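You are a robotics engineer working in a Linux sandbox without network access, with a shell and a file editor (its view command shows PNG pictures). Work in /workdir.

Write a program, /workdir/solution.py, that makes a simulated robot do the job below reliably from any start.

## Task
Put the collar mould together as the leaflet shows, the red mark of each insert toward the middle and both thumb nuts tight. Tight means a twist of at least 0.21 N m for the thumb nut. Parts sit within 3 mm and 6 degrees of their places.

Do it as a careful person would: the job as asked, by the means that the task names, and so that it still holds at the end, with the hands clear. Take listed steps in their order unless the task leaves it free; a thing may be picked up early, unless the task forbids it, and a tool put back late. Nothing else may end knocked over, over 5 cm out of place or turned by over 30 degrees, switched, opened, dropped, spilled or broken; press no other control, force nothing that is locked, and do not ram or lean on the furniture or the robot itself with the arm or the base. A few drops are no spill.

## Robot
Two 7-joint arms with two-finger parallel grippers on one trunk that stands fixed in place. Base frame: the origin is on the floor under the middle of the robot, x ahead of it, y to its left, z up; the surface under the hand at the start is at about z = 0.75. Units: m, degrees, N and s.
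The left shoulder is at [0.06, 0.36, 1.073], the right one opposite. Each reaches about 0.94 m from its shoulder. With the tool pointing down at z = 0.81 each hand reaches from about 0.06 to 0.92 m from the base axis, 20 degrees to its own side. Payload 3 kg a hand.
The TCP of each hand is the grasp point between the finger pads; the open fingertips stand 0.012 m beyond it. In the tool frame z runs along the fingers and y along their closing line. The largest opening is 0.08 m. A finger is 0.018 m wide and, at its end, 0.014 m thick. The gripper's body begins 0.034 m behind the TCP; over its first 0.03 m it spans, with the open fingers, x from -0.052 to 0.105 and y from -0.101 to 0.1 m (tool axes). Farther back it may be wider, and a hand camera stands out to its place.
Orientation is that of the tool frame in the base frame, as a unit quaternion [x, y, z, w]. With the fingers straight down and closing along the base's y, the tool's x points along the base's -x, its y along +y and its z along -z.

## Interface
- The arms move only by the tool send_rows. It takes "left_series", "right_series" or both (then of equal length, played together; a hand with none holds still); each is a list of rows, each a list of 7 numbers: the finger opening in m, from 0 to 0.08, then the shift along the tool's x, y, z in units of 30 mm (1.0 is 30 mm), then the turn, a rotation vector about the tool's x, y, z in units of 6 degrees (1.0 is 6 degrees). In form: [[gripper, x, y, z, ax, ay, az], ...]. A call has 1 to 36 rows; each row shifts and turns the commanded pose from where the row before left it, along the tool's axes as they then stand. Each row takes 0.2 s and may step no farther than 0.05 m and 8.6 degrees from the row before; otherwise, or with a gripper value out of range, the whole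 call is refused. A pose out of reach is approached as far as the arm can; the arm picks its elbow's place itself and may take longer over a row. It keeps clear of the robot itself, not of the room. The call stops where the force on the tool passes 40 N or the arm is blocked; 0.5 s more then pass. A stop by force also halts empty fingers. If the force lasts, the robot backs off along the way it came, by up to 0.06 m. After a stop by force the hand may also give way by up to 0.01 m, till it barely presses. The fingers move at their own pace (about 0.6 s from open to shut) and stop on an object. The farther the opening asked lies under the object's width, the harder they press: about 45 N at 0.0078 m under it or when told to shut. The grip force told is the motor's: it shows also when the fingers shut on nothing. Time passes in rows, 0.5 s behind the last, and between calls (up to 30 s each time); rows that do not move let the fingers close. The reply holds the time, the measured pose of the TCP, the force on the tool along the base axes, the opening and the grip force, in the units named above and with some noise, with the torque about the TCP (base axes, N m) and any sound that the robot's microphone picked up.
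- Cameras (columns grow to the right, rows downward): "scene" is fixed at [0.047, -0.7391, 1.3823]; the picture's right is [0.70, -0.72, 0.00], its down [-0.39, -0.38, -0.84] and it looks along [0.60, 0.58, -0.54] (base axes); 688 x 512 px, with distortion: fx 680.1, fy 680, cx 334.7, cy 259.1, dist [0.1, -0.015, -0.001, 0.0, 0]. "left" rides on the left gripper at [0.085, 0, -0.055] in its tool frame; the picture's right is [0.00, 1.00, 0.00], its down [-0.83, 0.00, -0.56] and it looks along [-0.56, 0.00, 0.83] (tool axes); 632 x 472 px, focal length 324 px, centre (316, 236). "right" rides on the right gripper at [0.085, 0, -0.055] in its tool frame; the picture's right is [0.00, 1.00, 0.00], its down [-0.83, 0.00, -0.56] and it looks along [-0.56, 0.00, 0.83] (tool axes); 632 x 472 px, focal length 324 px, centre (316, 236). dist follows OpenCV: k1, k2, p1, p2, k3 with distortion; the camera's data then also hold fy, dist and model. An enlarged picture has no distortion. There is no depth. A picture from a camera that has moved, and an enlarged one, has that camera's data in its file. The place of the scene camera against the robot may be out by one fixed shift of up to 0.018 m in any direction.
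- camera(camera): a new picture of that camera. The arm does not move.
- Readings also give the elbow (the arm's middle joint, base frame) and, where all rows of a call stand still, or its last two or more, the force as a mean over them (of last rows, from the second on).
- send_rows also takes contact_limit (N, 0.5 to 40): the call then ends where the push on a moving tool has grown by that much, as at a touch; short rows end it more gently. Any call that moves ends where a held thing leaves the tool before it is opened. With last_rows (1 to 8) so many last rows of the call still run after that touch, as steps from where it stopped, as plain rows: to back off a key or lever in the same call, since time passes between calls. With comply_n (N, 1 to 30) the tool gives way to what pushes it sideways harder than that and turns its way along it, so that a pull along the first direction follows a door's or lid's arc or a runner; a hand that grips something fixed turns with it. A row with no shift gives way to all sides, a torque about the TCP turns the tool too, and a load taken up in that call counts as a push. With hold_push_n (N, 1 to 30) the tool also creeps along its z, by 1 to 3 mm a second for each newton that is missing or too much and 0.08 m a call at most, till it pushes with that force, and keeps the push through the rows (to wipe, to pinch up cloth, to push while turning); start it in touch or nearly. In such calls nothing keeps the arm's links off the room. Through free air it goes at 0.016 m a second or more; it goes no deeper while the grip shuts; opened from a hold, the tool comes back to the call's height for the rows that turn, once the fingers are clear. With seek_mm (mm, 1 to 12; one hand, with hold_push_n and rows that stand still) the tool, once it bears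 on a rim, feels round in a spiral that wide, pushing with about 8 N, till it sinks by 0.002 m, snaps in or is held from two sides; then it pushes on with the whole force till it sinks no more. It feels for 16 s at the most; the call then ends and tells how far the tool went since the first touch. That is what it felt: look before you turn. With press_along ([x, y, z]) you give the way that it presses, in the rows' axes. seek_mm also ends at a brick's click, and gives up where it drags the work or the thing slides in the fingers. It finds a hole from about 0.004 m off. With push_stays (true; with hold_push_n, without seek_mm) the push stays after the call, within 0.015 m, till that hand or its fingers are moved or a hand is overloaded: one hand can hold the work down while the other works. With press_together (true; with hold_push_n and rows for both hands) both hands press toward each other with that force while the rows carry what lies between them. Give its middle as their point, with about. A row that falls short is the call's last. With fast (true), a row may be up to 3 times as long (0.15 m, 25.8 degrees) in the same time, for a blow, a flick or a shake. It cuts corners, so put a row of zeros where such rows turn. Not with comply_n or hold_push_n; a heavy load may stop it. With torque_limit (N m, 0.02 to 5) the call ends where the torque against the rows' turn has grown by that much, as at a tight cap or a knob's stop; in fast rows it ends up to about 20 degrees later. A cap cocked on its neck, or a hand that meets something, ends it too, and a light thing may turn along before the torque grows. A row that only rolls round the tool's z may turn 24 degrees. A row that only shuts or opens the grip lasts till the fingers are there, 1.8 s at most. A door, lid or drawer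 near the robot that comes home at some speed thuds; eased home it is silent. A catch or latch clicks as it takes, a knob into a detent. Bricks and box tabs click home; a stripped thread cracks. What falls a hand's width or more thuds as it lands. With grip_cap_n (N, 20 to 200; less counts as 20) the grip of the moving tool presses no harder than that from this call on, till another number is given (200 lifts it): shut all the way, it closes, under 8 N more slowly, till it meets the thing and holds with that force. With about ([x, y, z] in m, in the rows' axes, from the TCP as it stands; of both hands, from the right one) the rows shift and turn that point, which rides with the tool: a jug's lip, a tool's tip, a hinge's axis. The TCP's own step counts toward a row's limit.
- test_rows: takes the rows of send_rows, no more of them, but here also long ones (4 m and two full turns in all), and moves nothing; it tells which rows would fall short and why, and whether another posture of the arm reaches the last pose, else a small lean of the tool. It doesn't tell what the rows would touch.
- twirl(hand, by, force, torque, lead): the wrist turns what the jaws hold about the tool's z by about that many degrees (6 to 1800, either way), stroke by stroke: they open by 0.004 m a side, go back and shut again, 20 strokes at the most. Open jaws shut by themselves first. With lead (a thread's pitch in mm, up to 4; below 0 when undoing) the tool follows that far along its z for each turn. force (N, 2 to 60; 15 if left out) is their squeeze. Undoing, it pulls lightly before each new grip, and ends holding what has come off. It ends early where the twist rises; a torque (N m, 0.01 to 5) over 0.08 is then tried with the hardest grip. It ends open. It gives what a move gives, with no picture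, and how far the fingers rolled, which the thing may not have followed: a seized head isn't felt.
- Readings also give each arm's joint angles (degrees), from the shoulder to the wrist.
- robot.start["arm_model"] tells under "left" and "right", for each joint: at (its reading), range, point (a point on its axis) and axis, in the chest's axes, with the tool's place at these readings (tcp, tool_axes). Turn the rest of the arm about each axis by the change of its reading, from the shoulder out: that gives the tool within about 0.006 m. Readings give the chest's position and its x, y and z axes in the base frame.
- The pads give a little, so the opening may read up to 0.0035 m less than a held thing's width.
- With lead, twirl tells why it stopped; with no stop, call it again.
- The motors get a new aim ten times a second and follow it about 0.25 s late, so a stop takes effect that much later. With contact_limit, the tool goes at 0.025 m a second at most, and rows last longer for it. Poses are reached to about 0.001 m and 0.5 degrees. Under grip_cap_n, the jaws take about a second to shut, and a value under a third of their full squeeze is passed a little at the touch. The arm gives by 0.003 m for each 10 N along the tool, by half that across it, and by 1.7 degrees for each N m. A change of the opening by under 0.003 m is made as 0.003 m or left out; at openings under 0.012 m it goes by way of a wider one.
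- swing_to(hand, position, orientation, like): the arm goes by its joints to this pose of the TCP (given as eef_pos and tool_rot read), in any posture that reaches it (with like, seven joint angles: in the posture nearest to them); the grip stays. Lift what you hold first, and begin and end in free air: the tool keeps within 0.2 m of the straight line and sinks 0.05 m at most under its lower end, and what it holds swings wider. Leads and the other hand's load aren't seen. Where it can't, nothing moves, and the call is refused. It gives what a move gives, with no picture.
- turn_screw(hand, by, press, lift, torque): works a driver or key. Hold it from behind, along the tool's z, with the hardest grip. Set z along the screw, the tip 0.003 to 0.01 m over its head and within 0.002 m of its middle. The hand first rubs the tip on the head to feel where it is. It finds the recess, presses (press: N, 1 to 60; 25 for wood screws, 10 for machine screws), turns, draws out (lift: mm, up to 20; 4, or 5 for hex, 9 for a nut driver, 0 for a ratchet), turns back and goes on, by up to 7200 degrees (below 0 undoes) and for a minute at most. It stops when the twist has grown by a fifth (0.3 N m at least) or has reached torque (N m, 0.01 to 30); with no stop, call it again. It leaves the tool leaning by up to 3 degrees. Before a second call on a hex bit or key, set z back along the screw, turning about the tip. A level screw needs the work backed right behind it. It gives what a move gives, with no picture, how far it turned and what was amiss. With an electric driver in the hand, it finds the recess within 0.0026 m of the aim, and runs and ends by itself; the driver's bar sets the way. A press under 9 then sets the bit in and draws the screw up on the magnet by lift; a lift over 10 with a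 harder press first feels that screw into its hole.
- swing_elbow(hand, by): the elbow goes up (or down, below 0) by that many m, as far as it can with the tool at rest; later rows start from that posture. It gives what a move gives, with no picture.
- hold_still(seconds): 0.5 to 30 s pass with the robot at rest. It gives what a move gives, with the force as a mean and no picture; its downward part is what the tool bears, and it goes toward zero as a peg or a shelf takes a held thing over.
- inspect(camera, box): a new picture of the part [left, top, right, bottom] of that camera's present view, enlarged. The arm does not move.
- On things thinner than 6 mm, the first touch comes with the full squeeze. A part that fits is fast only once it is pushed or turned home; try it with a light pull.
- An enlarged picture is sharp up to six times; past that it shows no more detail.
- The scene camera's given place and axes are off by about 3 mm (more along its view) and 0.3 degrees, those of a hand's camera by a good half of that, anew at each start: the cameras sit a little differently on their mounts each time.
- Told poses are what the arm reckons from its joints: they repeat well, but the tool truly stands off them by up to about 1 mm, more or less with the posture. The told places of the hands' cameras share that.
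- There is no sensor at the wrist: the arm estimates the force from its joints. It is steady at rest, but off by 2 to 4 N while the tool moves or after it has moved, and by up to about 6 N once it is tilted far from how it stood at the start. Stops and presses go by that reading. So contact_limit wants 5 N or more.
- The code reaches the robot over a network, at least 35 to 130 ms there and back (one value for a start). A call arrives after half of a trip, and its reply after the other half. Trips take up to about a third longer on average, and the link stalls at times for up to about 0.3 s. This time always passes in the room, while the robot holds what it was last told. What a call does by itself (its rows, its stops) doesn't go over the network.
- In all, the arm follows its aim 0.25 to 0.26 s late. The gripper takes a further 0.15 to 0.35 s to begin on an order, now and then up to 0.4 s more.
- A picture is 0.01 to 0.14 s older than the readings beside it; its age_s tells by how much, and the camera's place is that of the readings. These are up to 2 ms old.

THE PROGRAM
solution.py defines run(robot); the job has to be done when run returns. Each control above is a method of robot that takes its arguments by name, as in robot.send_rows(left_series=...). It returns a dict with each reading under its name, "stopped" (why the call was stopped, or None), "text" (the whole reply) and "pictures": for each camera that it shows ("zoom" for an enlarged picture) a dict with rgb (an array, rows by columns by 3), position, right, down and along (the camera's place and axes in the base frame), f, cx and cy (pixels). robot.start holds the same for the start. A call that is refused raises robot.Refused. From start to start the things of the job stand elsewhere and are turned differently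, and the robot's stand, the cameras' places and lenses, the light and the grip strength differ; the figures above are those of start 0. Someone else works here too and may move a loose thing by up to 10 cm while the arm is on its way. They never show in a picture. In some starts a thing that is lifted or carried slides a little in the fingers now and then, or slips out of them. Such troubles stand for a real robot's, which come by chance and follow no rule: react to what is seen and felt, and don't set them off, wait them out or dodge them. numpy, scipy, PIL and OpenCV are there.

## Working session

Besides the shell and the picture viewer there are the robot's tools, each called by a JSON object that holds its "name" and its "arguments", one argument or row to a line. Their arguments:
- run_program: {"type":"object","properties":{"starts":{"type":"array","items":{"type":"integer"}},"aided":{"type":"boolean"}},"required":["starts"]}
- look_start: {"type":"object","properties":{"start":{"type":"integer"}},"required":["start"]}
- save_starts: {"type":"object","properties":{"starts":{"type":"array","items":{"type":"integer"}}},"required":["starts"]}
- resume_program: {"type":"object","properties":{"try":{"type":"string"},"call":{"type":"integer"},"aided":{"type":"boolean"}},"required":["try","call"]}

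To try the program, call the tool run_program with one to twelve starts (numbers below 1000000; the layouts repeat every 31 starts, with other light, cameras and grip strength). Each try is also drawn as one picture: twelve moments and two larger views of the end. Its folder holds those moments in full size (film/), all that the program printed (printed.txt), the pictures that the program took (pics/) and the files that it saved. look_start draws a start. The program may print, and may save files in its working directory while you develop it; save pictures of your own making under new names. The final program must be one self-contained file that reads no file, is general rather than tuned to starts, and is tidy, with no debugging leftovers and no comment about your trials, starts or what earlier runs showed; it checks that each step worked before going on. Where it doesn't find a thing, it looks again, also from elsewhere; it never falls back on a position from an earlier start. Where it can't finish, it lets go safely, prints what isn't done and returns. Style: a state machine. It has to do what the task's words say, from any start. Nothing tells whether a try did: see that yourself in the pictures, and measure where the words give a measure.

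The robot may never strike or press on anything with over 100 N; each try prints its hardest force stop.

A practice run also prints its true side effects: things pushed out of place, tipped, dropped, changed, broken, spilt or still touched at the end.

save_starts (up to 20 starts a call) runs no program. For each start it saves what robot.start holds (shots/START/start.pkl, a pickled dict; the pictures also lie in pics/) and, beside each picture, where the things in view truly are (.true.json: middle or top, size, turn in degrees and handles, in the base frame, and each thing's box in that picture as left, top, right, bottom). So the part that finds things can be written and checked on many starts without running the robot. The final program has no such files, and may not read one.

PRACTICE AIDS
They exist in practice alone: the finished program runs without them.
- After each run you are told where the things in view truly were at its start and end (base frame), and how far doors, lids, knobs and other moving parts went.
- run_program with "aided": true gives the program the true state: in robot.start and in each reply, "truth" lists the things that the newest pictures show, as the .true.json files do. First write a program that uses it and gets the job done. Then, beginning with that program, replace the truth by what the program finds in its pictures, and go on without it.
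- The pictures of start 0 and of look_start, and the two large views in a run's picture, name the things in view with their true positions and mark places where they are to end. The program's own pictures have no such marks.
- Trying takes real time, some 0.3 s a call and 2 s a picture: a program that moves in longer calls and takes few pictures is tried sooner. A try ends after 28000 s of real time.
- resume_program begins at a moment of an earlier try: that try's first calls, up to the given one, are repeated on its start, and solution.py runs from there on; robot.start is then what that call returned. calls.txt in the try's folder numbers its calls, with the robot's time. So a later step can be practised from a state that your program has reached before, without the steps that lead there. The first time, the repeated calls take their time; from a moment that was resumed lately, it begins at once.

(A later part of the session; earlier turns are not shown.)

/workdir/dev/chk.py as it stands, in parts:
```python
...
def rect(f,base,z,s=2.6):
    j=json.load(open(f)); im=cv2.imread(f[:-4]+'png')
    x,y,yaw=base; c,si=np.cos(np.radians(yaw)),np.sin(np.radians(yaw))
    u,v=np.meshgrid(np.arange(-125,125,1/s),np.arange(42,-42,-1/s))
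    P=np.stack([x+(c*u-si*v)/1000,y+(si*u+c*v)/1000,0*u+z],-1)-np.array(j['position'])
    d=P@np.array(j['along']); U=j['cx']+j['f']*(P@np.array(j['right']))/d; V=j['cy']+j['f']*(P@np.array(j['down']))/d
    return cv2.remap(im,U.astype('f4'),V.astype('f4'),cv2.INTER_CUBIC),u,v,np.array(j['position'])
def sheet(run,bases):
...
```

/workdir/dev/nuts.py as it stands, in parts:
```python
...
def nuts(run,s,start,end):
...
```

View /workdir/dev/chk0.png

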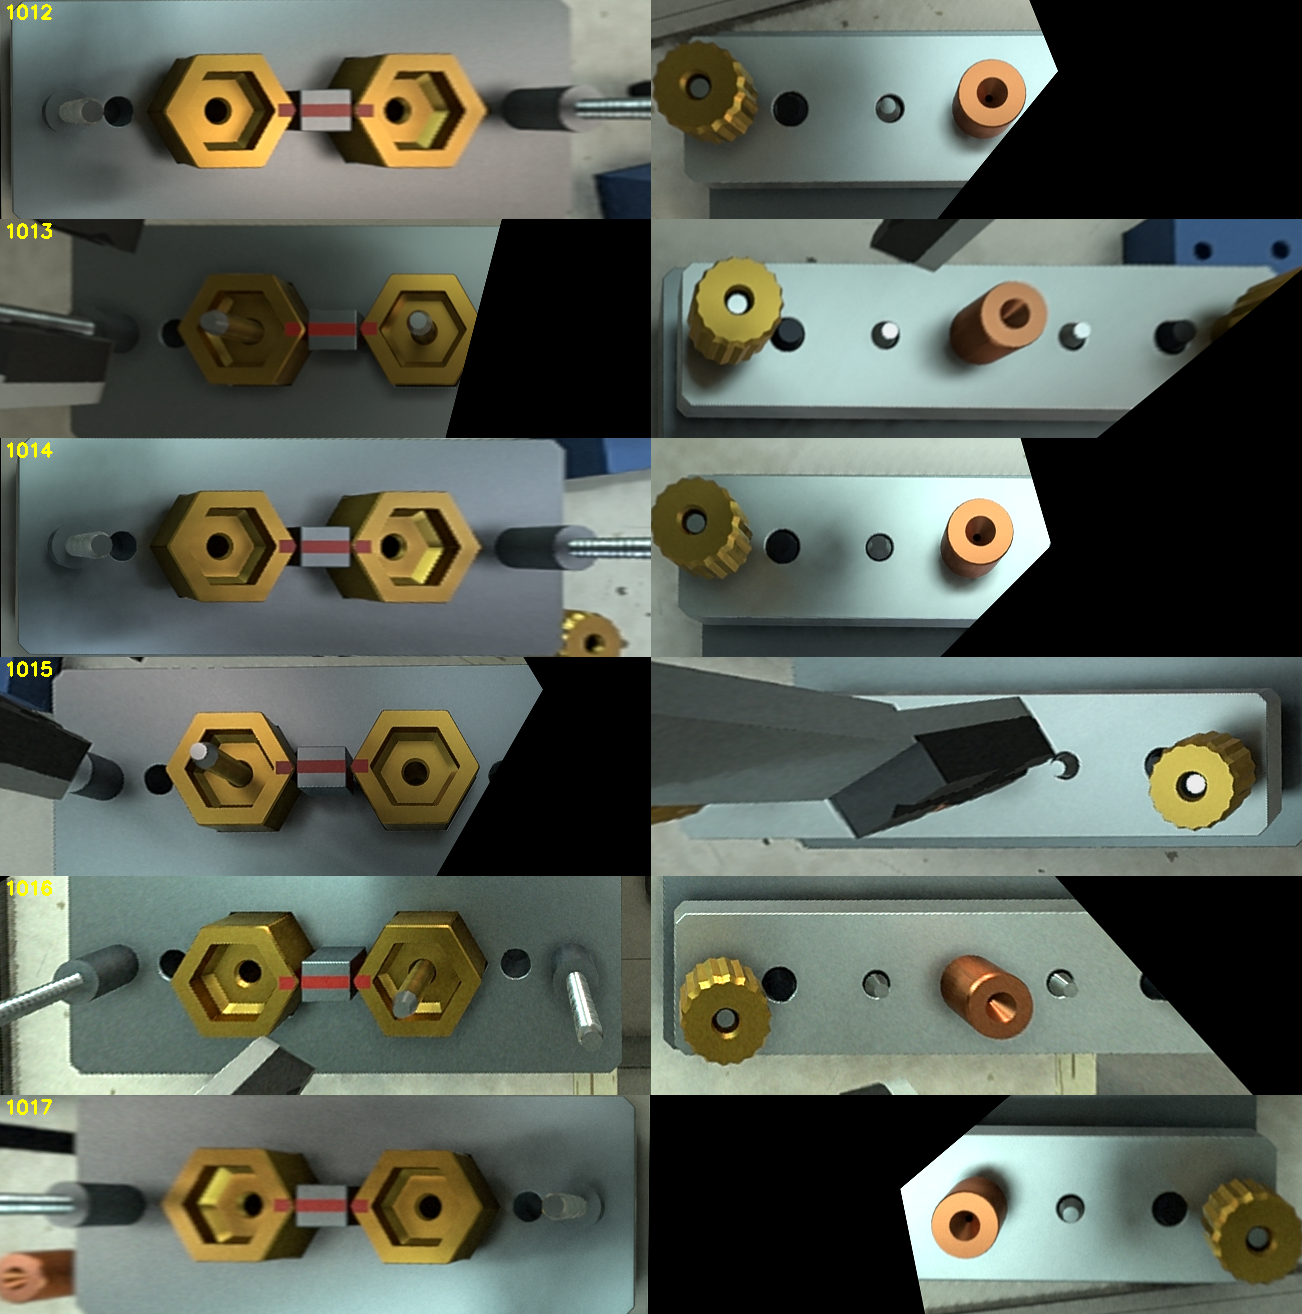

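View /workdir/dev/chk1.png

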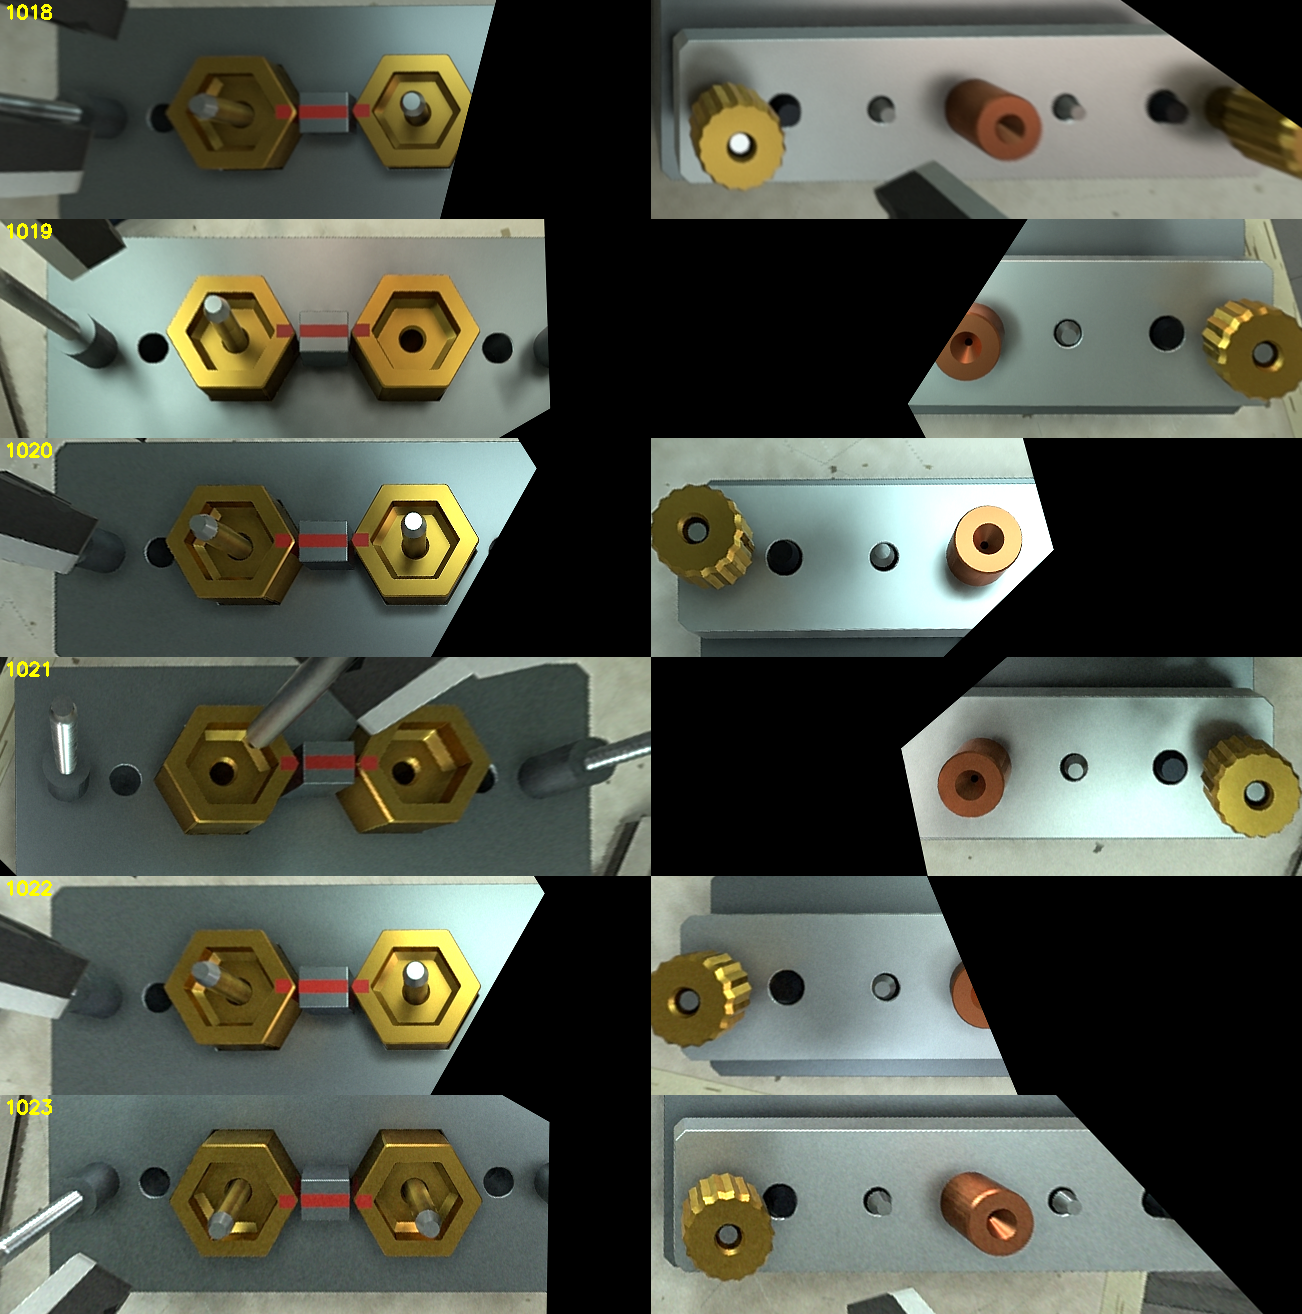

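{"name": "run_program", "arguments": {
  "starts": [1024,1025,1026,1027,1028,1029,1030,1033,1034,1038,1055,1062]
}}

```text
start 1024: the program ran to its end; ended at 742 s after 543 calls; force stops 0; side effects: none; picture: runs/051_start1024/film.png
truly, at the start (base frame, m): mould base middle [0.757, -0.129, 0.785], turned -24.0 degrees; cavity insert middle [0.893, 0.178, 0.763], turned 28.0 degrees; core pin middle [0.725, -0.272, 0.774], turned -88.0 degrees; guide pin middle [0.666, -0.25, 0.77], turned 82.0 degrees; cavity insert middle [0.914, 0.303, 0.763], turned 92.0 degrees; core pin middle [0.726, -0.311, 0.774], turned -88.0 degrees; guide pin middle [0.86, -0.286, 0.77], turned 148.0 degrees; cover plate middle [0.7, 0.228, 0.756], turned -111.0 degrees; sprue bush middle [0.812, -0.271, 0.761], turned 1.0 degrees; thumb nut middle [0.651, -0.325, 0.759], turned 162.0 degrees; thumb nut middle [0.856, -0.392, 0.759], turned 17.0 degrees; pin block middle [0.727, -0.356, 0.758], turned -88.0 degrees
truly, at the end (base frame, m): mould base middle [0.737, -0.015, 0.785], turned -55.0 degrees; cavity insert middle [0.758, -0.044, 0.779], turned 125.0 degrees; core pin middle [0.758, -0.044, 0.786], turned -84.0 degrees; guide pin middle [0.779, -0.075, 0.786], turned 87.0 degrees; cavity insert middle [0.717, 0.015, 0.779], turned -55.0 degrees; core pin middle [0.717, 0.015, 0.786], turned -85.0 degrees; guide pin middle [0.696, 0.046, 0.786], turned -103.0 degrees; cover plate middle [0.737, -0.015, 0.798], turned -56.0 degrees; sprue bush middle [0.737, -0.015, 0.804], turned 5.0 degrees; thumb nut middle [0.793, -0.096, 0.813], turned 135.0 degrees; thumb nut middle [0.682, 0.066, 0.813], turned 138.0 degrees; pin block middle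 [0.727, -0.356, 0.758], turned -88.0 degrees
the cavity insert is in its place
the cavity insert is in its place
the core pin is in its place
the core pin is in its place
the guide pin is in its place
the guide pin is in its place
the cover plate is in its place
the sprue bush is in its place
the thumb nut is in its place
the thumb nut is tight
carry: the right hand did not get through: stopped in row 4 (right hand): the held thing left the tool; the commanded pose is now the measured one
the thumb nut is not where it was
the thumb nut is in its place
the thumb nut is tight
the mould is together and both nuts are tight

start 1025: the program ran to its end; ended at 736 s after 515 calls; force stops 0; side effects: none; picture: runs/051_start1025/film.png
truly, at the start (base frame, m): mould base middle [0.694, -0.025, 0.785], turned -82.0 degrees; cavity insert middle [0.557, 0.062, 0.763], turned -110.0 degrees; core pin middle [0.741, -0.191, 0.774], turned -91.0 degrees; guide pin middle [0.671, -0.332, 0.77], turned 153.0 degrees; cavity insert middle [0.845, 0.257, 0.763], turned 34.0 degrees; core pin middle [0.74, -0.23, 0.774], turned -91.0 degrees; guide pin middle [0.537, 0.002, 0.77], turned -120.0 degrees; cover plate middle [0.583, 0.24, 0.756], turned -97.0 degrees; sprue bush middle [0.559, -0.164, 0.761], turned 164.0 degrees; thumb nut middle [0.61, -0.337, 0.759], turned -155.0 degrees; thumb nut middle [0.66, -0.43, 0.759], turned -117.0 degrees; pin block middle [0.739, -0.275, 0.758], turned -91.0 degrees
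truly, at the end (base frame, m): mould base middle [0.694, -0.025, 0.785], turned -83.0 degrees; cavity insert middle [0.699, -0.061, 0.779], turned 97.0 degrees; core pin middle [0.689, 0.01, 0.786], turned -82.0 degrees; guide pin middle [0.684, 0.048, 0.786], turned 161.0 degrees; core pin middle [0.699, -0.061, 0.786], turned -83.0 degrees; guide pin middle [0.703, -0.099, 0.786], turned -113.0 degrees; cover plate middle [0.694, -0.025, 0.798], turned -83.0 degrees; sprue bush middle [0.694, -0.026, 0.804], turned -52.0 degrees; thumb nut middle [0.707, -0.123, 0.813], turned -176.0 degrees; thumb nut middle [0.681, 0.072, 0.813], turned -133.0 degrees; pin block middle [0.739, -0.276, 0.758], turned -91.0 degrees
carry: the left hand did not get through: stopped in row 3 (left hand): the held thing left the tool; the commanded pose is now the measured one
carry: the left hand did not get through: stopped in row 3 (left hand): the held thing left the tool; the commanded pose is now the measured one
the cavity insert is in its place
the cavity insert is in its place
the core pin is in its place
the core pin is in its place
the guide pin is in its place
the guide pin is in its place
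the cover plate is in its place
carry: the left hand did not get through: stopped in row 3 (left hand): the held thing left the tool; the commanded pose is now the measured one
the sprue bush is in its place
the thumb nut is in its place
the thumb nut is tight
the thumb nut is in its place
the thumb nut is tight
the mould is together and both nuts are tight

start 1026: the program ran to its end; ended at 539 s after 390 calls; force stops 0; side effects: none; picture: runs/051_start1026/film.png
truly, at the start (base frame, m): mould base middle [0.672, -0.081, 0.785], turned -90.0 degrees; cavity insert middle [0.561, -0.081, 0.763], turned -19.0 degrees; core pin middle [0.685, -0.272, 0.774], turned -90.0 degrees; guide pin middle [0.741, -0.415, 0.77], turned 92.0 degrees; cavity insert middle [0.697, 0.126, 0.763], turned -121.0 degrees; core pin middle [0.685, -0.311, 0.774], turned -90.0 degrees; guide pin middle [0.827, -0.366, 0.77], turned 14.0 degrees; cover plate middle [0.773, 0.293, 0.756], turned 26.0 degrees; sprue bush middle [0.763, -0.181, 0.761], turned 80.0 degrees; thumb nut middle [0.604, -0.24, 0.759], turned -23.0 degrees; thumb nut middle [0.537, -0.378, 0.759], turned -35.0 degrees; pin block middle [0.685, -0.356, 0.758], turned -90.0 degrees; leaflet middle [0.913, -0.086, 0.883], turned -92.0 degrees
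truly, at the end (base frame, m): mould base middle [0.672, -0.081, 0.785], turned -90.0 degrees; core pin middle [0.672, -0.117, 0.786], turned -90.0 degrees; guide pin middle [0.672, -0.156, 0.786], turned 92.0 degrees; core pin middle [0.672, -0.045, 0.786], turned -90.0 degrees; guide pin middle [0.672, -0.008, 0.786], turned 30.0 degrees; cover plate middle [0.672, -0.082, 0.798], turned 90.0 degrees; sprue bush middle [0.672, -0.082, 0.804], turned 94.0 degrees; thumb nut middle [0.672, -0.179, 0.813], turned -55.0 degrees; thumb nut middle [0.672, 0.017, 0.813], turned -64.0 degrees; pin block middle [0.684, -0.356, 0.758], turned -90.0 degrees
the cavity insert is not where it was
the cavity insert is in its place
the cavity insert is in its place
the core pin is in its place
the core pin is in its place
the guide pin is in its place
the guide pin is in its place
the cover plate is in its place
the sprue bush is in its place
the thumb nut is in its place
the thumb nut is tight
the thumb nut is in its place
the thumb nut is tight
the mould is together and both nuts are tight

start 1027: the program ran to its end; ended at 508 s after 352 calls; force stops 0; side effects: none; picture: runs/051_start1027/film.png
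truly, at the start (base frame, m): mould base middle [0.597, 0.012, 0.785], turned -35.0 degrees; cavity insert middle [0.633, 0.332, 0.763], turned 50.0 degrees; core pin middle [0.701, -0.209, 0.774], turned -102.0 degrees; guide pin middle [0.609, -0.22, 0.77], turned -16.0 degrees; cavity insert middle [0.559, 0.447, 0.763], turned 66.0 degrees; core pin middle [0.693, -0.247, 0.774], turned -102.0 degrees; guide pin middle [0.628, -0.135, 0.77], turned 114.0 degrees; cover plate middle [0.603, 0.224, 0.756], turned -16.0 degrees; sprue bush middle [0.718, -0.15, 0.761], turned 31.0 degrees; thumb nut middle [0.529, -0.14, 0.759], turned -57.0 degrees; thumb nut middle [0.579, -0.365, 0.759], turned 129.0 degrees; pin block middle [0.683, -0.291, 0.758], turned -102.0 degrees
truly, at the end (base frame, m): mould base middle [0.597, 0.012, 0.785], turned -35.0 degrees; cavity insert middle [0.567, 0.033, 0.779], turned -35.0 degrees; core pin middle [0.567, 0.033, 0.786], turned -95.0 degrees; guide pin middle [0.536, 0.055, 0.786], turned -6.0 degrees; cavity insert middle [0.626, -0.009, 0.779], turned 145.0 degrees; core pin middle [0.627, -0.009, 0.786], turned -95.0 degrees; guide pin middle [0.657, -0.031, 0.786], turned 138.0 degrees; cover plate middle [0.596, 0.012, 0.798], turned -35.0 degrees; sprue bush middle [0.596, 0.012, 0.804], turned 41.0 degrees; thumb nut middle [0.677, -0.045, 0.813], turned -87.0 degrees; thumb nut middle [0.517, 0.069, 0.813], turned 112.0 degrees; pin block middle [0.683, -0.291, 0.758], turned -102.0 degrees; leaflet middle [0.856, -0.064, 0.883], turned -89.0 degrees
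the cavity insert is in its place
the cavity insert is in its place
the core pin is in its place
the core pin is in its place
the guide pin is in its place
the guide pin is in its place
the cover plate is in its place
the sprue bush is in its place
the thumb nut is in its place
the thumb nut is tight
the thumb nut is in its place
the thumb nut is tight
the mould is together and both nuts are tight

start 1028: the program ran to its end; ended at 540 s after 387 calls; force stops 0; side effects: none; picture: runs/051_start1028/film.png
truly, at the start (base frame, m): mould base middle [0.59, -0.032, 0.785], turned 101.0 degrees; cavity insert middle [0.667, 0.144, 0.763], turned -167.0 degrees; core pin middle [0.627, -0.196, 0.774], turned -85.0 degrees; guide pin middle [0.788, -0.403, 0.77], turned 153.0 degrees; cavity insert middle [0.802, 0.238, 0.763], turned -16.0 degrees; core pin middle [0.63, -0.235, 0.774], turned -85.0 degrees; guide pin middle [0.559, -0.356, 0.77], turned 161.0 degrees; cover plate middle [0.521, 0.241, 0.756], turned -105.0 degrees; sprue bush middle [0.485, -0.451, 0.761], turned 160.0 degrees; thumb nut middle [0.745, -0.319, 0.759], turned -92.0 degrees; thumb nut middle [0.512, -0.332, 0.759], turned 137.0 degrees; pin block middle [0.634, -0.28, 0.758], turned -85.0 degrees; leaflet middle [0.848, -0.028, 0.883], turned -84.0 degrees
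truly, at the end (base frame, m): mould base middle [0.59, -0.032, 0.785], turned 101.0 degrees; cavity insert middle [0.596, -0.067, 0.779], turned 101.0 degrees; core pin middle [0.596, -0.067, 0.786], turned -80.0 degrees; guide pin middle [0.577, 0.041, 0.786], turned 149.0 degrees; cavity insert middle [0.584, 0.004, 0.779], turned -79.0 degrees; core pin middle [0.584, 0.004, 0.786], turned -79.0 degrees; guide pin middle [0.604, -0.104, 0.786], turned 157.0 degrees; cover plate middle [0.591, -0.031, 0.798], turned -80.0 degrees; sprue bush middle [0.591, -0.031, 0.804], turned 156.0 degrees; thumb nut middle [0.608, -0.128, 0.813], turned -127.0 degrees; thumb nut middle [0.572, 0.065, 0.813], turned 107.0 degrees; pin block middle [0.633, -0.28, 0.758], turned -85.0 degrees
the cavity insert is in its place
the cavity insert is in its place
the core pin is in its place
the core pin is in its place
the guide pin is in its place
the guide pin is in its place
the cover plate is in its place
the sprue bush is in its place
the thumb nut is in its place
the thumb nut is tight
the thumb nut is in its place
the thumb nut is tight
the mould is together and both nuts are tight

start 1029: the program ran to its end; ended at 918 s after 595 calls; force stops 1, the hardest at 40 N; side effects: none; picture: runs/051_start1029/film.png
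truly, at the start (base frame, m): mould base middle [0.743, 0.004, 0.785], turned -90.0 degrees; cavity insert middle [0.61, -0.011, 0.763], turned 177.0 degrees; core pin middle [0.741, -0.16, 0.774], turned -79.0 degrees; guide pin middle [0.798, -0.272, 0.77], turned 45.0 degrees; cavity insert middle [0.711, 0.285, 0.763], turned 118.0 degrees; core pin middle [0.748, -0.199, 0.774], turned -79.0 degrees; guide pin middle [0.79, -0.38, 0.77], turned -113.0 degrees; cover plate middle [0.611, 0.203, 0.756], turned -93.0 degrees; sprue bush middle [0.661, -0.411, 0.761], turned 58.0 degrees; thumb nut middle [0.607, -0.07, 0.759], turned 15.0 degrees; thumb nut middle [0.641, -0.353, 0.759], turned -103.0 degrees; pin block middle [0.757, -0.243, 0.758], turned -79.0 degrees
truly, at the end (base frame, m): mould base middle [0.703, -0.006, 0.785], turned -91.0 degrees; core pin middle [0.703, 0.03, 0.786], turned -76.0 degrees; guide pin middle [0.704, 0.067, 0.786], turned 76.0 degrees; core pin middle [0.702, -0.042, 0.786], turned -76.0 degrees; guide pin middle [0.702, -0.08, 0.786], turned -131.0 degrees; cover plate middle [0.703, -0.006, 0.798], turned -91.0 degrees; sprue bush middle [0.702, -0.007, 0.804], turned 58.0 degrees; thumb nut middle [0.704, 0.092, 0.813], turned -13.0 degrees; thumb nut middle [0.702, -0.104, 0.813], turned -131.0 degrees; pin block middle [0.757, -0.243, 0.758], turned -79.0 degrees
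the cavity insert is in its place
the cavity insert is in its place
the core pin is in its place
the core pin is in its place
the guide pin is in its place
carry: the right hand did not get through: stopped in row 4 (right hand): the held thing left the tool; the commanded pose is now the measured one
the guide pin is in its place
the cover plate is in its place
the sprue bush is in its place
the thumb nut is in its place
the thumb nut is tight
the thumb nut is in its place
the thumb nut is tight
the mould is together and both nuts are tight

start 1030: the program ran to its end; ended at 606 s after 421 calls; force stops 0; side effects: none; picture: runs/051_start1030/film.png
truly, at the start (base frame, m): mould base middle [0.657, 0.048, 0.785], turned -80.0 degrees; cavity insert middle [0.754, 0.269, 0.763], turned -12.0 degrees; core pin middle [0.632, -0.146, 0.774], turned -88.0 degrees; guide pin middle [0.771, 0.096, 0.77], turned -17.0 degrees; cavity insert middle [0.663, 0.275, 0.763], turned 77.0 degrees; core pin middle [0.633, -0.185, 0.774], turned -88.0 degrees; guide pin middle [0.539, -0.239, 0.77], turned -99.0 degrees; cover plate middle [0.569, 0.308, 0.756], turned 91.0 degrees; sprue bush middle [0.539, -0.022, 0.761], turned 146.0 degrees; thumb nut middle [0.791, -0.208, 0.759], turned 165.0 degrees; thumb nut middle [0.717, -0.328, 0.759], turned -146.0 degrees; pin block middle [0.634, -0.23, 0.758], turned -88.0 degrees
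truly, at the end (base frame, m): mould base middle [0.658, 0.048, 0.785], turned -80.0 degrees; core pin middle [0.651, 0.084, 0.786], turned -80.0 degrees; guide pin middle [0.645, 0.121, 0.786], turned -67.0 degrees; core pin middle [0.664, 0.013, 0.786], turned -80.0 degrees; guide pin middle [0.67, -0.024, 0.786], turned -89.0 degrees; cover plate middle [0.658, 0.048, 0.798], turned 100.0 degrees; sprue bush middle [0.658, 0.049, 0.804], turned 142.0 degrees; thumb nut middle [0.674, -0.048, 0.813], turned 145.0 degrees; thumb nut middle [0.641, 0.145, 0.813], turned -166.0 degrees; pin block middle [0.634, -0.23, 0.758], turned -88.0 degrees
the cavity insert is in its place
the cavity insert is in its place
the core pin is in its place
the core pin is in its place
grasp: the fingers do not get around the guide pin
the guide pin is in its place
the guide pin is in its place
the cover plate is in its place
the sprue bush is in its place
the thumb nut is in its place
the thumb nut is tight
the thumb nut is in its place
the thumb nut is tight
the mould is together and both nuts are tight

start 1033: the program ran to its end; ended at 667 s after 434 calls; force stops 0; side effects: none; picture: runs/051_start1033/film.png
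truly, at the start (base frame, m): mould base middle [0.798, 0.057, 0.785], turned -84.0 degrees; cavity insert middle [0.832, 0.324, 0.763], turned -14.0 degrees; core pin middle [0.805, -0.135, 0.774], turned -85.0 degrees; guide pin middle [0.834, -0.092, 0.77], turned -63.0 degrees; cavity insert middle [0.95, 0.415, 0.763], turned 99.0 degrees; core pin middle [0.809, -0.174, 0.774], turned -85.0 degrees; guide pin middle [0.746, -0.353, 0.77], turned -150.0 degrees; cover plate middle [0.646, 0.269, 0.756], turned 88.0 degrees; sprue bush middle [0.637, -0.256, 0.761], turned -168.0 degrees; thumb nut middle [0.664, 0.057, 0.759], turned 128.0 degrees; thumb nut middle [0.655, -0.181, 0.759], turned 85.0 degrees; pin block middle [0.813, -0.219, 0.758], turned -85.0 degrees; leaflet middle [1.007, 0.092, 0.883], turned -87.0 degrees
truly, at the end (base frame, m): mould base middle [0.73, 0.007, 0.785], turned -111.0 degrees; cavity insert middle [0.718, -0.026, 0.779], turned 69.0 degrees; core pin middle [0.743, 0.041, 0.786], turned -81.0 degrees; guide pin middle [0.757, 0.077, 0.786], turned -55.0 degrees; cavity insert middle [0.743, 0.041, 0.779], turned -111.0 degrees; core pin middle [0.718, -0.026, 0.786], turned -80.0 degrees; cover plate middle [0.731, 0.008, 0.798], turned 69.0 degrees; sprue bush middle [0.732, 0.007, 0.804], turned -159.0 degrees; thumb nut middle [0.765, 0.099, 0.813], turned 99.0 degrees; thumb nut middle [0.696, -0.084, 0.813], turned 67.0 degrees; pin block middle [0.813, -0.219, 0.758], turned -85.0 degrees
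the cavity insert is not where it was
the cavity insert is in its place
the cavity insert is in its place
the core pin is in its place
the core pin is in its place
the guide pin is in its place
the guide pin is in its place
the cover plate is in its place
the sprue bush is in its place
the thumb nut is in its place
the thumb nut is tight
the thumb nut is in its place
the thumb nut is tight
the mould is together and both nuts are tight

start 1034: the program ran to its end; ended at 534 s after 379 calls; force stops 0; side effects: none; picture: runs/051_start1034/film.png
truly, at the start (base frame, m): mould base middle [0.808, 0.057, 0.785], turned -74.0 degrees; cavity insert middle [0.843, 0.239, 0.763], turned 49.0 degrees; core pin middle [0.674, -0.158, 0.774], turned -51.0 degrees; guide pin middle [0.836, -0.142, 0.77], turned -77.0 degrees; cavity insert middle [0.781, 0.481, 0.763], turned 15.0 degrees; core pin middle [0.699, -0.189, 0.774], turned -51.0 degrees; guide pin middle [0.652, 0.053, 0.77], turned -26.0 degrees; cover plate middle [0.677, 0.411, 0.756], turned -94.0 degrees; sprue bush middle [0.645, 0.008, 0.761], turned -83.0 degrees; thumb nut middle [0.868, -0.324, 0.759], turned 122.0 degrees; thumb nut middle [0.84, -0.415, 0.759], turned 120.0 degrees; pin block middle [0.727, -0.224, 0.758], turned -51.0 degrees
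truly, at the end (base frame, m): mould base middle [0.737, 0.016, 0.785], turned -73.0 degrees; cavity insert middle [0.727, 0.051, 0.779], turned -73.0 degrees; core pin middle [0.748, -0.018, 0.786], turned -44.0 degrees; guide pin middle [0.716, 0.087, 0.786], turned -61.0 degrees; cavity insert middle [0.748, -0.018, 0.779], turned 106.0 degrees; core pin middle [0.727, 0.051, 0.786], turned -43.0 degrees; guide pin middle [0.759, -0.054, 0.786], turned 36.0 degrees; cover plate middle [0.737, 0.016, 0.798], turned -73.0 degrees; sprue bush middle [0.737, 0.016, 0.804], turned -110.0 degrees; thumb nut middle [0.709, 0.11, 0.813], turned 127.0 degrees; thumb nut middle [0.765, -0.078, 0.813], turned 93.0 degrees; pin block middle [0.727, -0.224, 0.758], turned -51.0 degrees
the cavity insert is in its place
the cavity insert is in its place
the core pin is in its place
the core pin is in its place
the guide pin is in its place
the guide pin is in its place
the cover plate is in its place
the sprue bush is in its place
the thumb nut is in its place
the thumb nut is tight
the thumb nut is in its place
the thumb nut is tight
the mould is together and both nuts are tight

start 1038: the program ran to its end; ended at 477 s after 352 calls; force stops 0; side effects: none; picture: runs/051_start1038/film.png
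truly, at the start (base frame, m): mould base middle [0.599, 0.031, 0.785], turned 6.0 degrees; cavity insert middle [0.689, 0.14, 0.763], turned -96.0 degrees; core pin middle [0.492, -0.099, 0.774], turned -76.0 degrees; guide pin middle [0.719, -0.072, 0.77], turned 114.0 degrees; cavity insert middle [0.687, 0.328, 0.763], turned 91.0 degrees; core pin middle [0.502, -0.137, 0.774], turned -76.0 degrees; guide pin middle [0.689, -0.143, 0.77], turned 3.0 degrees; cover plate middle [0.575, 0.253, 0.756], turned -95.0 degrees; sprue bush middle [0.662, -0.061, 0.761], turned -136.0 degrees; thumb nut middle [0.734, -0.229, 0.759], turned 106.0 degrees; thumb nut middle [0.635, -0.259, 0.759], turned 170.0 degrees; pin block middle [0.513, -0.181, 0.758], turned -76.0 degrees; leaflet middle [0.854, 0.054, 0.883], turned -93.0 degrees
truly, at the end (base frame, m): mould base middle [0.599, 0.031, 0.785], turned 5.0 degrees; cavity insert middle [0.635, 0.034, 0.779], turned -174.0 degrees; core pin middle [0.563, 0.028, 0.786], turned -69.0 degrees; guide pin middle [0.673, 0.038, 0.786], turned 134.0 degrees; cavity insert middle [0.563, 0.027, 0.779], turned 5.0 degrees; core pin middle [0.635, 0.034, 0.786], turned -69.0 degrees; guide pin middle [0.525, 0.023, 0.786], turned -6.0 degrees; cover plate middle [0.599, 0.031, 0.798], turned -175.0 degrees; sprue bush middle [0.599, 0.031, 0.804], turned -146.0 degrees; thumb nut middle [0.502, 0.021, 0.813], turned 83.0 degrees; thumb nut middle [0.697, 0.04, 0.813], turned 148.0 degrees; pin block middle [0.513, -0.181, 0.758], turned -76.0 degrees
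the cavity insert is in its place
the cavity insert is in its place
the core pin is in its place
the core pin is in its place
the guide pin is in its place
the guide pin is in its place
the cover plate is in its place
the sprue bush is in its place
the thumb nut is in its place
the thumb nut is tight
the thumb nut is in its place
the thumb nut is tight
the mould is together and both nuts are tight

start 1055: the program ran to its end; ended at 813 s after 562 calls; force stops 1, the hardest at 40 N; side effects: none; picture: runs/051_start1055/film.png
truly, at the start (base frame, m): mould base middle [0.757, -0.129, 0.785], turned -24.0 degrees; cavity insert middle [0.893, 0.178, 0.763], turned 28.0 degrees; core pin middle [0.725, -0.272, 0.774], turned -88.0 degrees; guide pin middle [0.666, -0.25, 0.77], turned 82.0 degrees; cavity insert middle [0.914, 0.303, 0.763], turned 92.0 degrees; core pin middle [0.726, -0.311, 0.774], turned -88.0 degrees; guide pin middle [0.86, -0.286, 0.77], turned 148.0 degrees; cover plate middle [0.7, 0.228, 0.756], turned -111.0 degrees; sprue bush middle [0.812, -0.27, 0.761], turned 1.0 degrees; thumb nut middle [0.651, -0.325, 0.759], turned 162.0 degrees; thumb nut middle [0.856, -0.391, 0.759], turned 17.0 degrees; pin block middle [0.727, -0.356, 0.758], turned -88.0 degrees
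truly, at the end (base frame, m): mould base middle [0.728, -0.034, 0.785], turned -60.0 degrees; cavity insert middle [0.745, -0.065, 0.779], turned 120.0 degrees; core pin middle [0.746, -0.064, 0.786], turned -90.0 degrees; guide pin middle [0.765, -0.098, 0.786], turned 84.0 degrees; cavity insert middle [0.71, -0.002, 0.779], turned -60.0 degrees; core pin middle [0.709, -0.002, 0.786], turned -90.0 degrees; guide pin middle [0.691, 0.031, 0.786], turned -107.0 degrees; cover plate middle [0.728, -0.033, 0.798], turned -60.0 degrees; sprue bush middle [0.727, -0.033, 0.804], turned 2.0 degrees; thumb nut middle [0.776, -0.119, 0.813], turned 135.0 degrees; thumb nut middle [0.679, 0.051, 0.813], turned 62.0 degrees; pin block middle [0.727, -0.356, 0.758], turned -88.0 degrees
the cavity insert is in its place
carry: the left hand did not get through: stopped in row 6 (left hand): the held thing left the tool; the commanded pose is now the measured one
the cavity insert is in its place
the core pin is in its place
the core pin is in its place
the guide pin is in its place
the guide pin is in its place
the cover plate is in its place
the sprue bush is in its place
the thumb nut is in its place
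the thumb nut is tight
carry: the right hand did not get through: stopped in row 4 (right hand): the held thing left the tool; the commanded pose is now the measured one
the thumb nut is not where it was
the thumb nut is in its place
the thumb nut is tight
the mould is together and both nuts are tight

start 1062: the program ran to its end; ended at 703 s after 507 calls; force stops 0; side effects: none; picture: runs/051_start1062/film.png
truly, at the start (base frame, m): mould base middle [0.745, -0.02, 0.785], turned -163.0 degrees; cavity insert middle [0.752, 0.147, 0.763], turned 174.0 degrees; core pin middle [0.818, -0.245, 0.774], turned -84.0 degrees; guide pin middle [0.647, -0.31, 0.77], turned -71.0 degrees; cavity insert middle [0.821, 0.366, 0.763], turned -131.0 degrees; core pin middle [0.822, -0.284, 0.774], turned -84.0 degrees; guide pin middle [0.746, -0.321, 0.77], turned 62.0 degrees; cover plate middle [0.654, 0.236, 0.756], turned -94.0 degrees; sprue bush middle [0.807, -0.171, 0.761], turned 30.0 degrees; thumb nut middle [0.754, -0.174, 0.759], turned 23.0 degrees; thumb nut middle [0.68, -0.232, 0.759], turned -18.0 degrees; pin block middle [0.826, -0.329, 0.758], turned -84.0 degrees
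truly, at the end (base frame, m): mould base middle [0.711, -0.027, 0.785], turned -110.0 degrees; cavity insert middle [0.699, -0.061, 0.779], turned 70.0 degrees; core pin middle [0.724, 0.007, 0.786], turned -80.0 degrees; guide pin middle [0.686, -0.097, 0.786], turned -51.0 degrees; cavity insert middle [0.724, 0.007, 0.779], turned -110.0 degrees; core pin middle [0.699, -0.061, 0.786], turned -79.0 degrees; guide pin middle [0.737, 0.042, 0.786], turned 72.0 degrees; cover plate middle [0.712, -0.027, 0.798], turned -110.0 degrees; sprue bush middle [0.712, -0.027, 0.804], turned 41.0 degrees; thumb nut middle [0.744, 0.065, 0.813], turned -85.0 degrees; thumb nut middle [0.678, -0.119, 0.813], turned -51.0 degrees; pin block middle [0.826, -0.329, 0.758], turned -84.0 degrees
carry: the left hand did not get through: stopped in row 3 (left hand): the held thing left the tool; the commanded pose is now the measured one
the cavity insert is in its place
carry: the left hand did not get through: stopped in row 5 (left hand): the held thing left the tool; the commanded pose is now the measured one
the cavity insert is in its place
the core pin is in its place
the core pin is in its place
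the guide pin is in its place
the guide pin is in its place
the cover plate is in its place
the sprue bush is in its place
the thumb nut is in its place
the thumb nut is tight
the thumb nut is in its place
the thumb nut is tight
the mould is together and both nuts are tight
```

```bash
cd /workdir/dev; python - <<'E'
from chk import *
rows=[]
for run,s,base in (('049',1002,(.728,.007,-111)),('050',1014,(.749,.116,-99))):
    fs=[f for f in sorted(glob.glob(f'/workdir/runs/{run}_start{s}/pics/*.json'),key=lambda f:int(f.split('/')[-1].split('_')[0])) if 'zoom' not in f and 'scene' not in f]
    rows.append(np.vstack([rect(f,base,0.804)[0] for f in (fs[-7],fs[-6])]))
cv2.imwrite('v.png',np.hstack(rows))
E
```

```text
(no output)
```

View /workdir/dev/v.png

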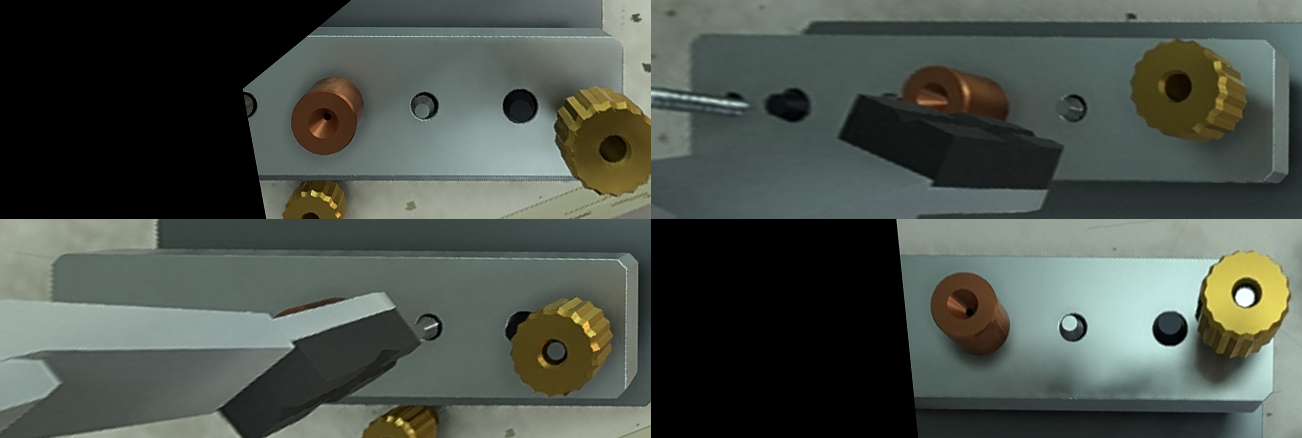

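```bash
cd /workdir/dev; python - <<'E'
from chk import *
sheet('051',{1024:(.737,-.015,-55),1025:(.694,-.025,-83),1026:(.672,-.081,-90),1027:(.597,.012,-35),1028:(.59,-.032,101),1029:(.703,-.006,-91),1030:(.658,.048,-80),1033:(.73,.007,-111),1034:(.737,.016,-73),1038:(.599,.031,5),1055:(.728,-.034,-60),1062:(.711,-.027,-110)})
from nuts import *
D={1024:([(.651,-.325,162),(.856,-.392,17)],[(.793,-.096,135),(.682,.066,138)]),
1025:([(.61,-.337,-155),(.66,-.43,-117)],[(.707,-.123,-176),(.681,.072,-133)]),
1026:([(.604,-.24,-23),(.537,-.378,-35)],[(.672,-.179,-55),(.672,.017,-64)]),
1027:([(.529,-.14,-57),(.579,-.365,129)],[(.677,-.045,-87),(.517,.069,112)]),
1028:([(.745,-.319,-92),(.512,-.332,137)],[(.608,-.128,-127),(.572,.065,107)]),
1029:([(.607,-.07,15),(.641,-.353,-103)],[(.704,.092,-13),(.702,-.104,-131)]),
1030:([(.791,-.208,165),(.717,-.328,-146)],[(.674,-.048,145),(.641,.145,-166)]),
1033:([(.664,.057,128),(.655,-.181,85)],[(.765,.099,99),(.696,-.084,67)]),
1034:([(.868,-.324,122),(.84,-.415,120)],[(.709,.11,127),(.765,-.078,93)]),
1038:([(.734,-.229,106),(.635,-.259,170)],[(.502,.021,83),(.697,.04,148)]),
1055:([(.651,-.325,162),(.856,-.391,17)],[(.776,-.119,135),(.679,.051,62)]),
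1062:([(.754,-.174,23),(.68,-.232,-18)],[(.744,.065,-85),(.678,-.119,-51)])}
for s,(a,b) in D.items(): nuts('051',s,a,b)
E
cd ..; grep -il "force\|stop" runs/051_start1029/calls.txt runs/051_start1055/calls.txt; grep -i "force\|stop" runs/051_start10{29,55}/calls.txt | head; cat runs/04[9]_*/printed.txt runs/05[01]_*/printed.txt | grep -c "held thing left"; grep -l "held thing left" runs/049_*/printed.txt runs/05[01]_*/printed.txt | wc -l; cat runs/049_*/printed.txt runs/05[01]_*/printed.txt | cut -c1-60 | sort | uniq -c | sort -rn; diff solution.py final_v1.py && diff solution.py runs/051_start1062/solution.py && echo same
```

```text
1024 ['-31', 'dropped/relaid']
1025 ['-28', '-22']
1026 ['-32', '-28']
1027 ['-25', '-27']
1028 ['-30', '-26']
1029 ['-26', '-27']
1030 ['-29', '-29']
1033 ['-23', '-27']
1034 ['-26', '-28']
1038 ['-28', '-27']
1055 ['-27', 'dropped/relaid']
1062 ['-28', '-27']
25
14
     72 the thumb nut is tight
     72 the thumb nut is in its place
     72 the guide pin is in its place
     72 the core pin is in its place
     72 the cavity insert is in its place
     36 the sprue bush is in its place
     36 the mould is together and both nuts are tight
     36 the cover plate is in its place
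      7 carry: the right hand did not get through: stopped in row 4 
      6 carry: the left hand did not get through: stopped in row 3 (
      5 carry: the left hand did not get through: stopped in row 4 (
      4 the thumb nut is not where it was
      4 carry: the left hand did not get through: stopped in row 6 (
      2 the cavity insert is not where it was
      2 carry: the right hand did not get through: stopped in row 1 
      1 the sprue bush is not where it was
      1 the sprue bush is askew
      1 run_down: the nut cannot be turned: stopped in row 9 (right 
      1 grasp: the fingers do not get around the guide pin
      1 carry: the left hand did not get through: stopped in row 5 (
same
```

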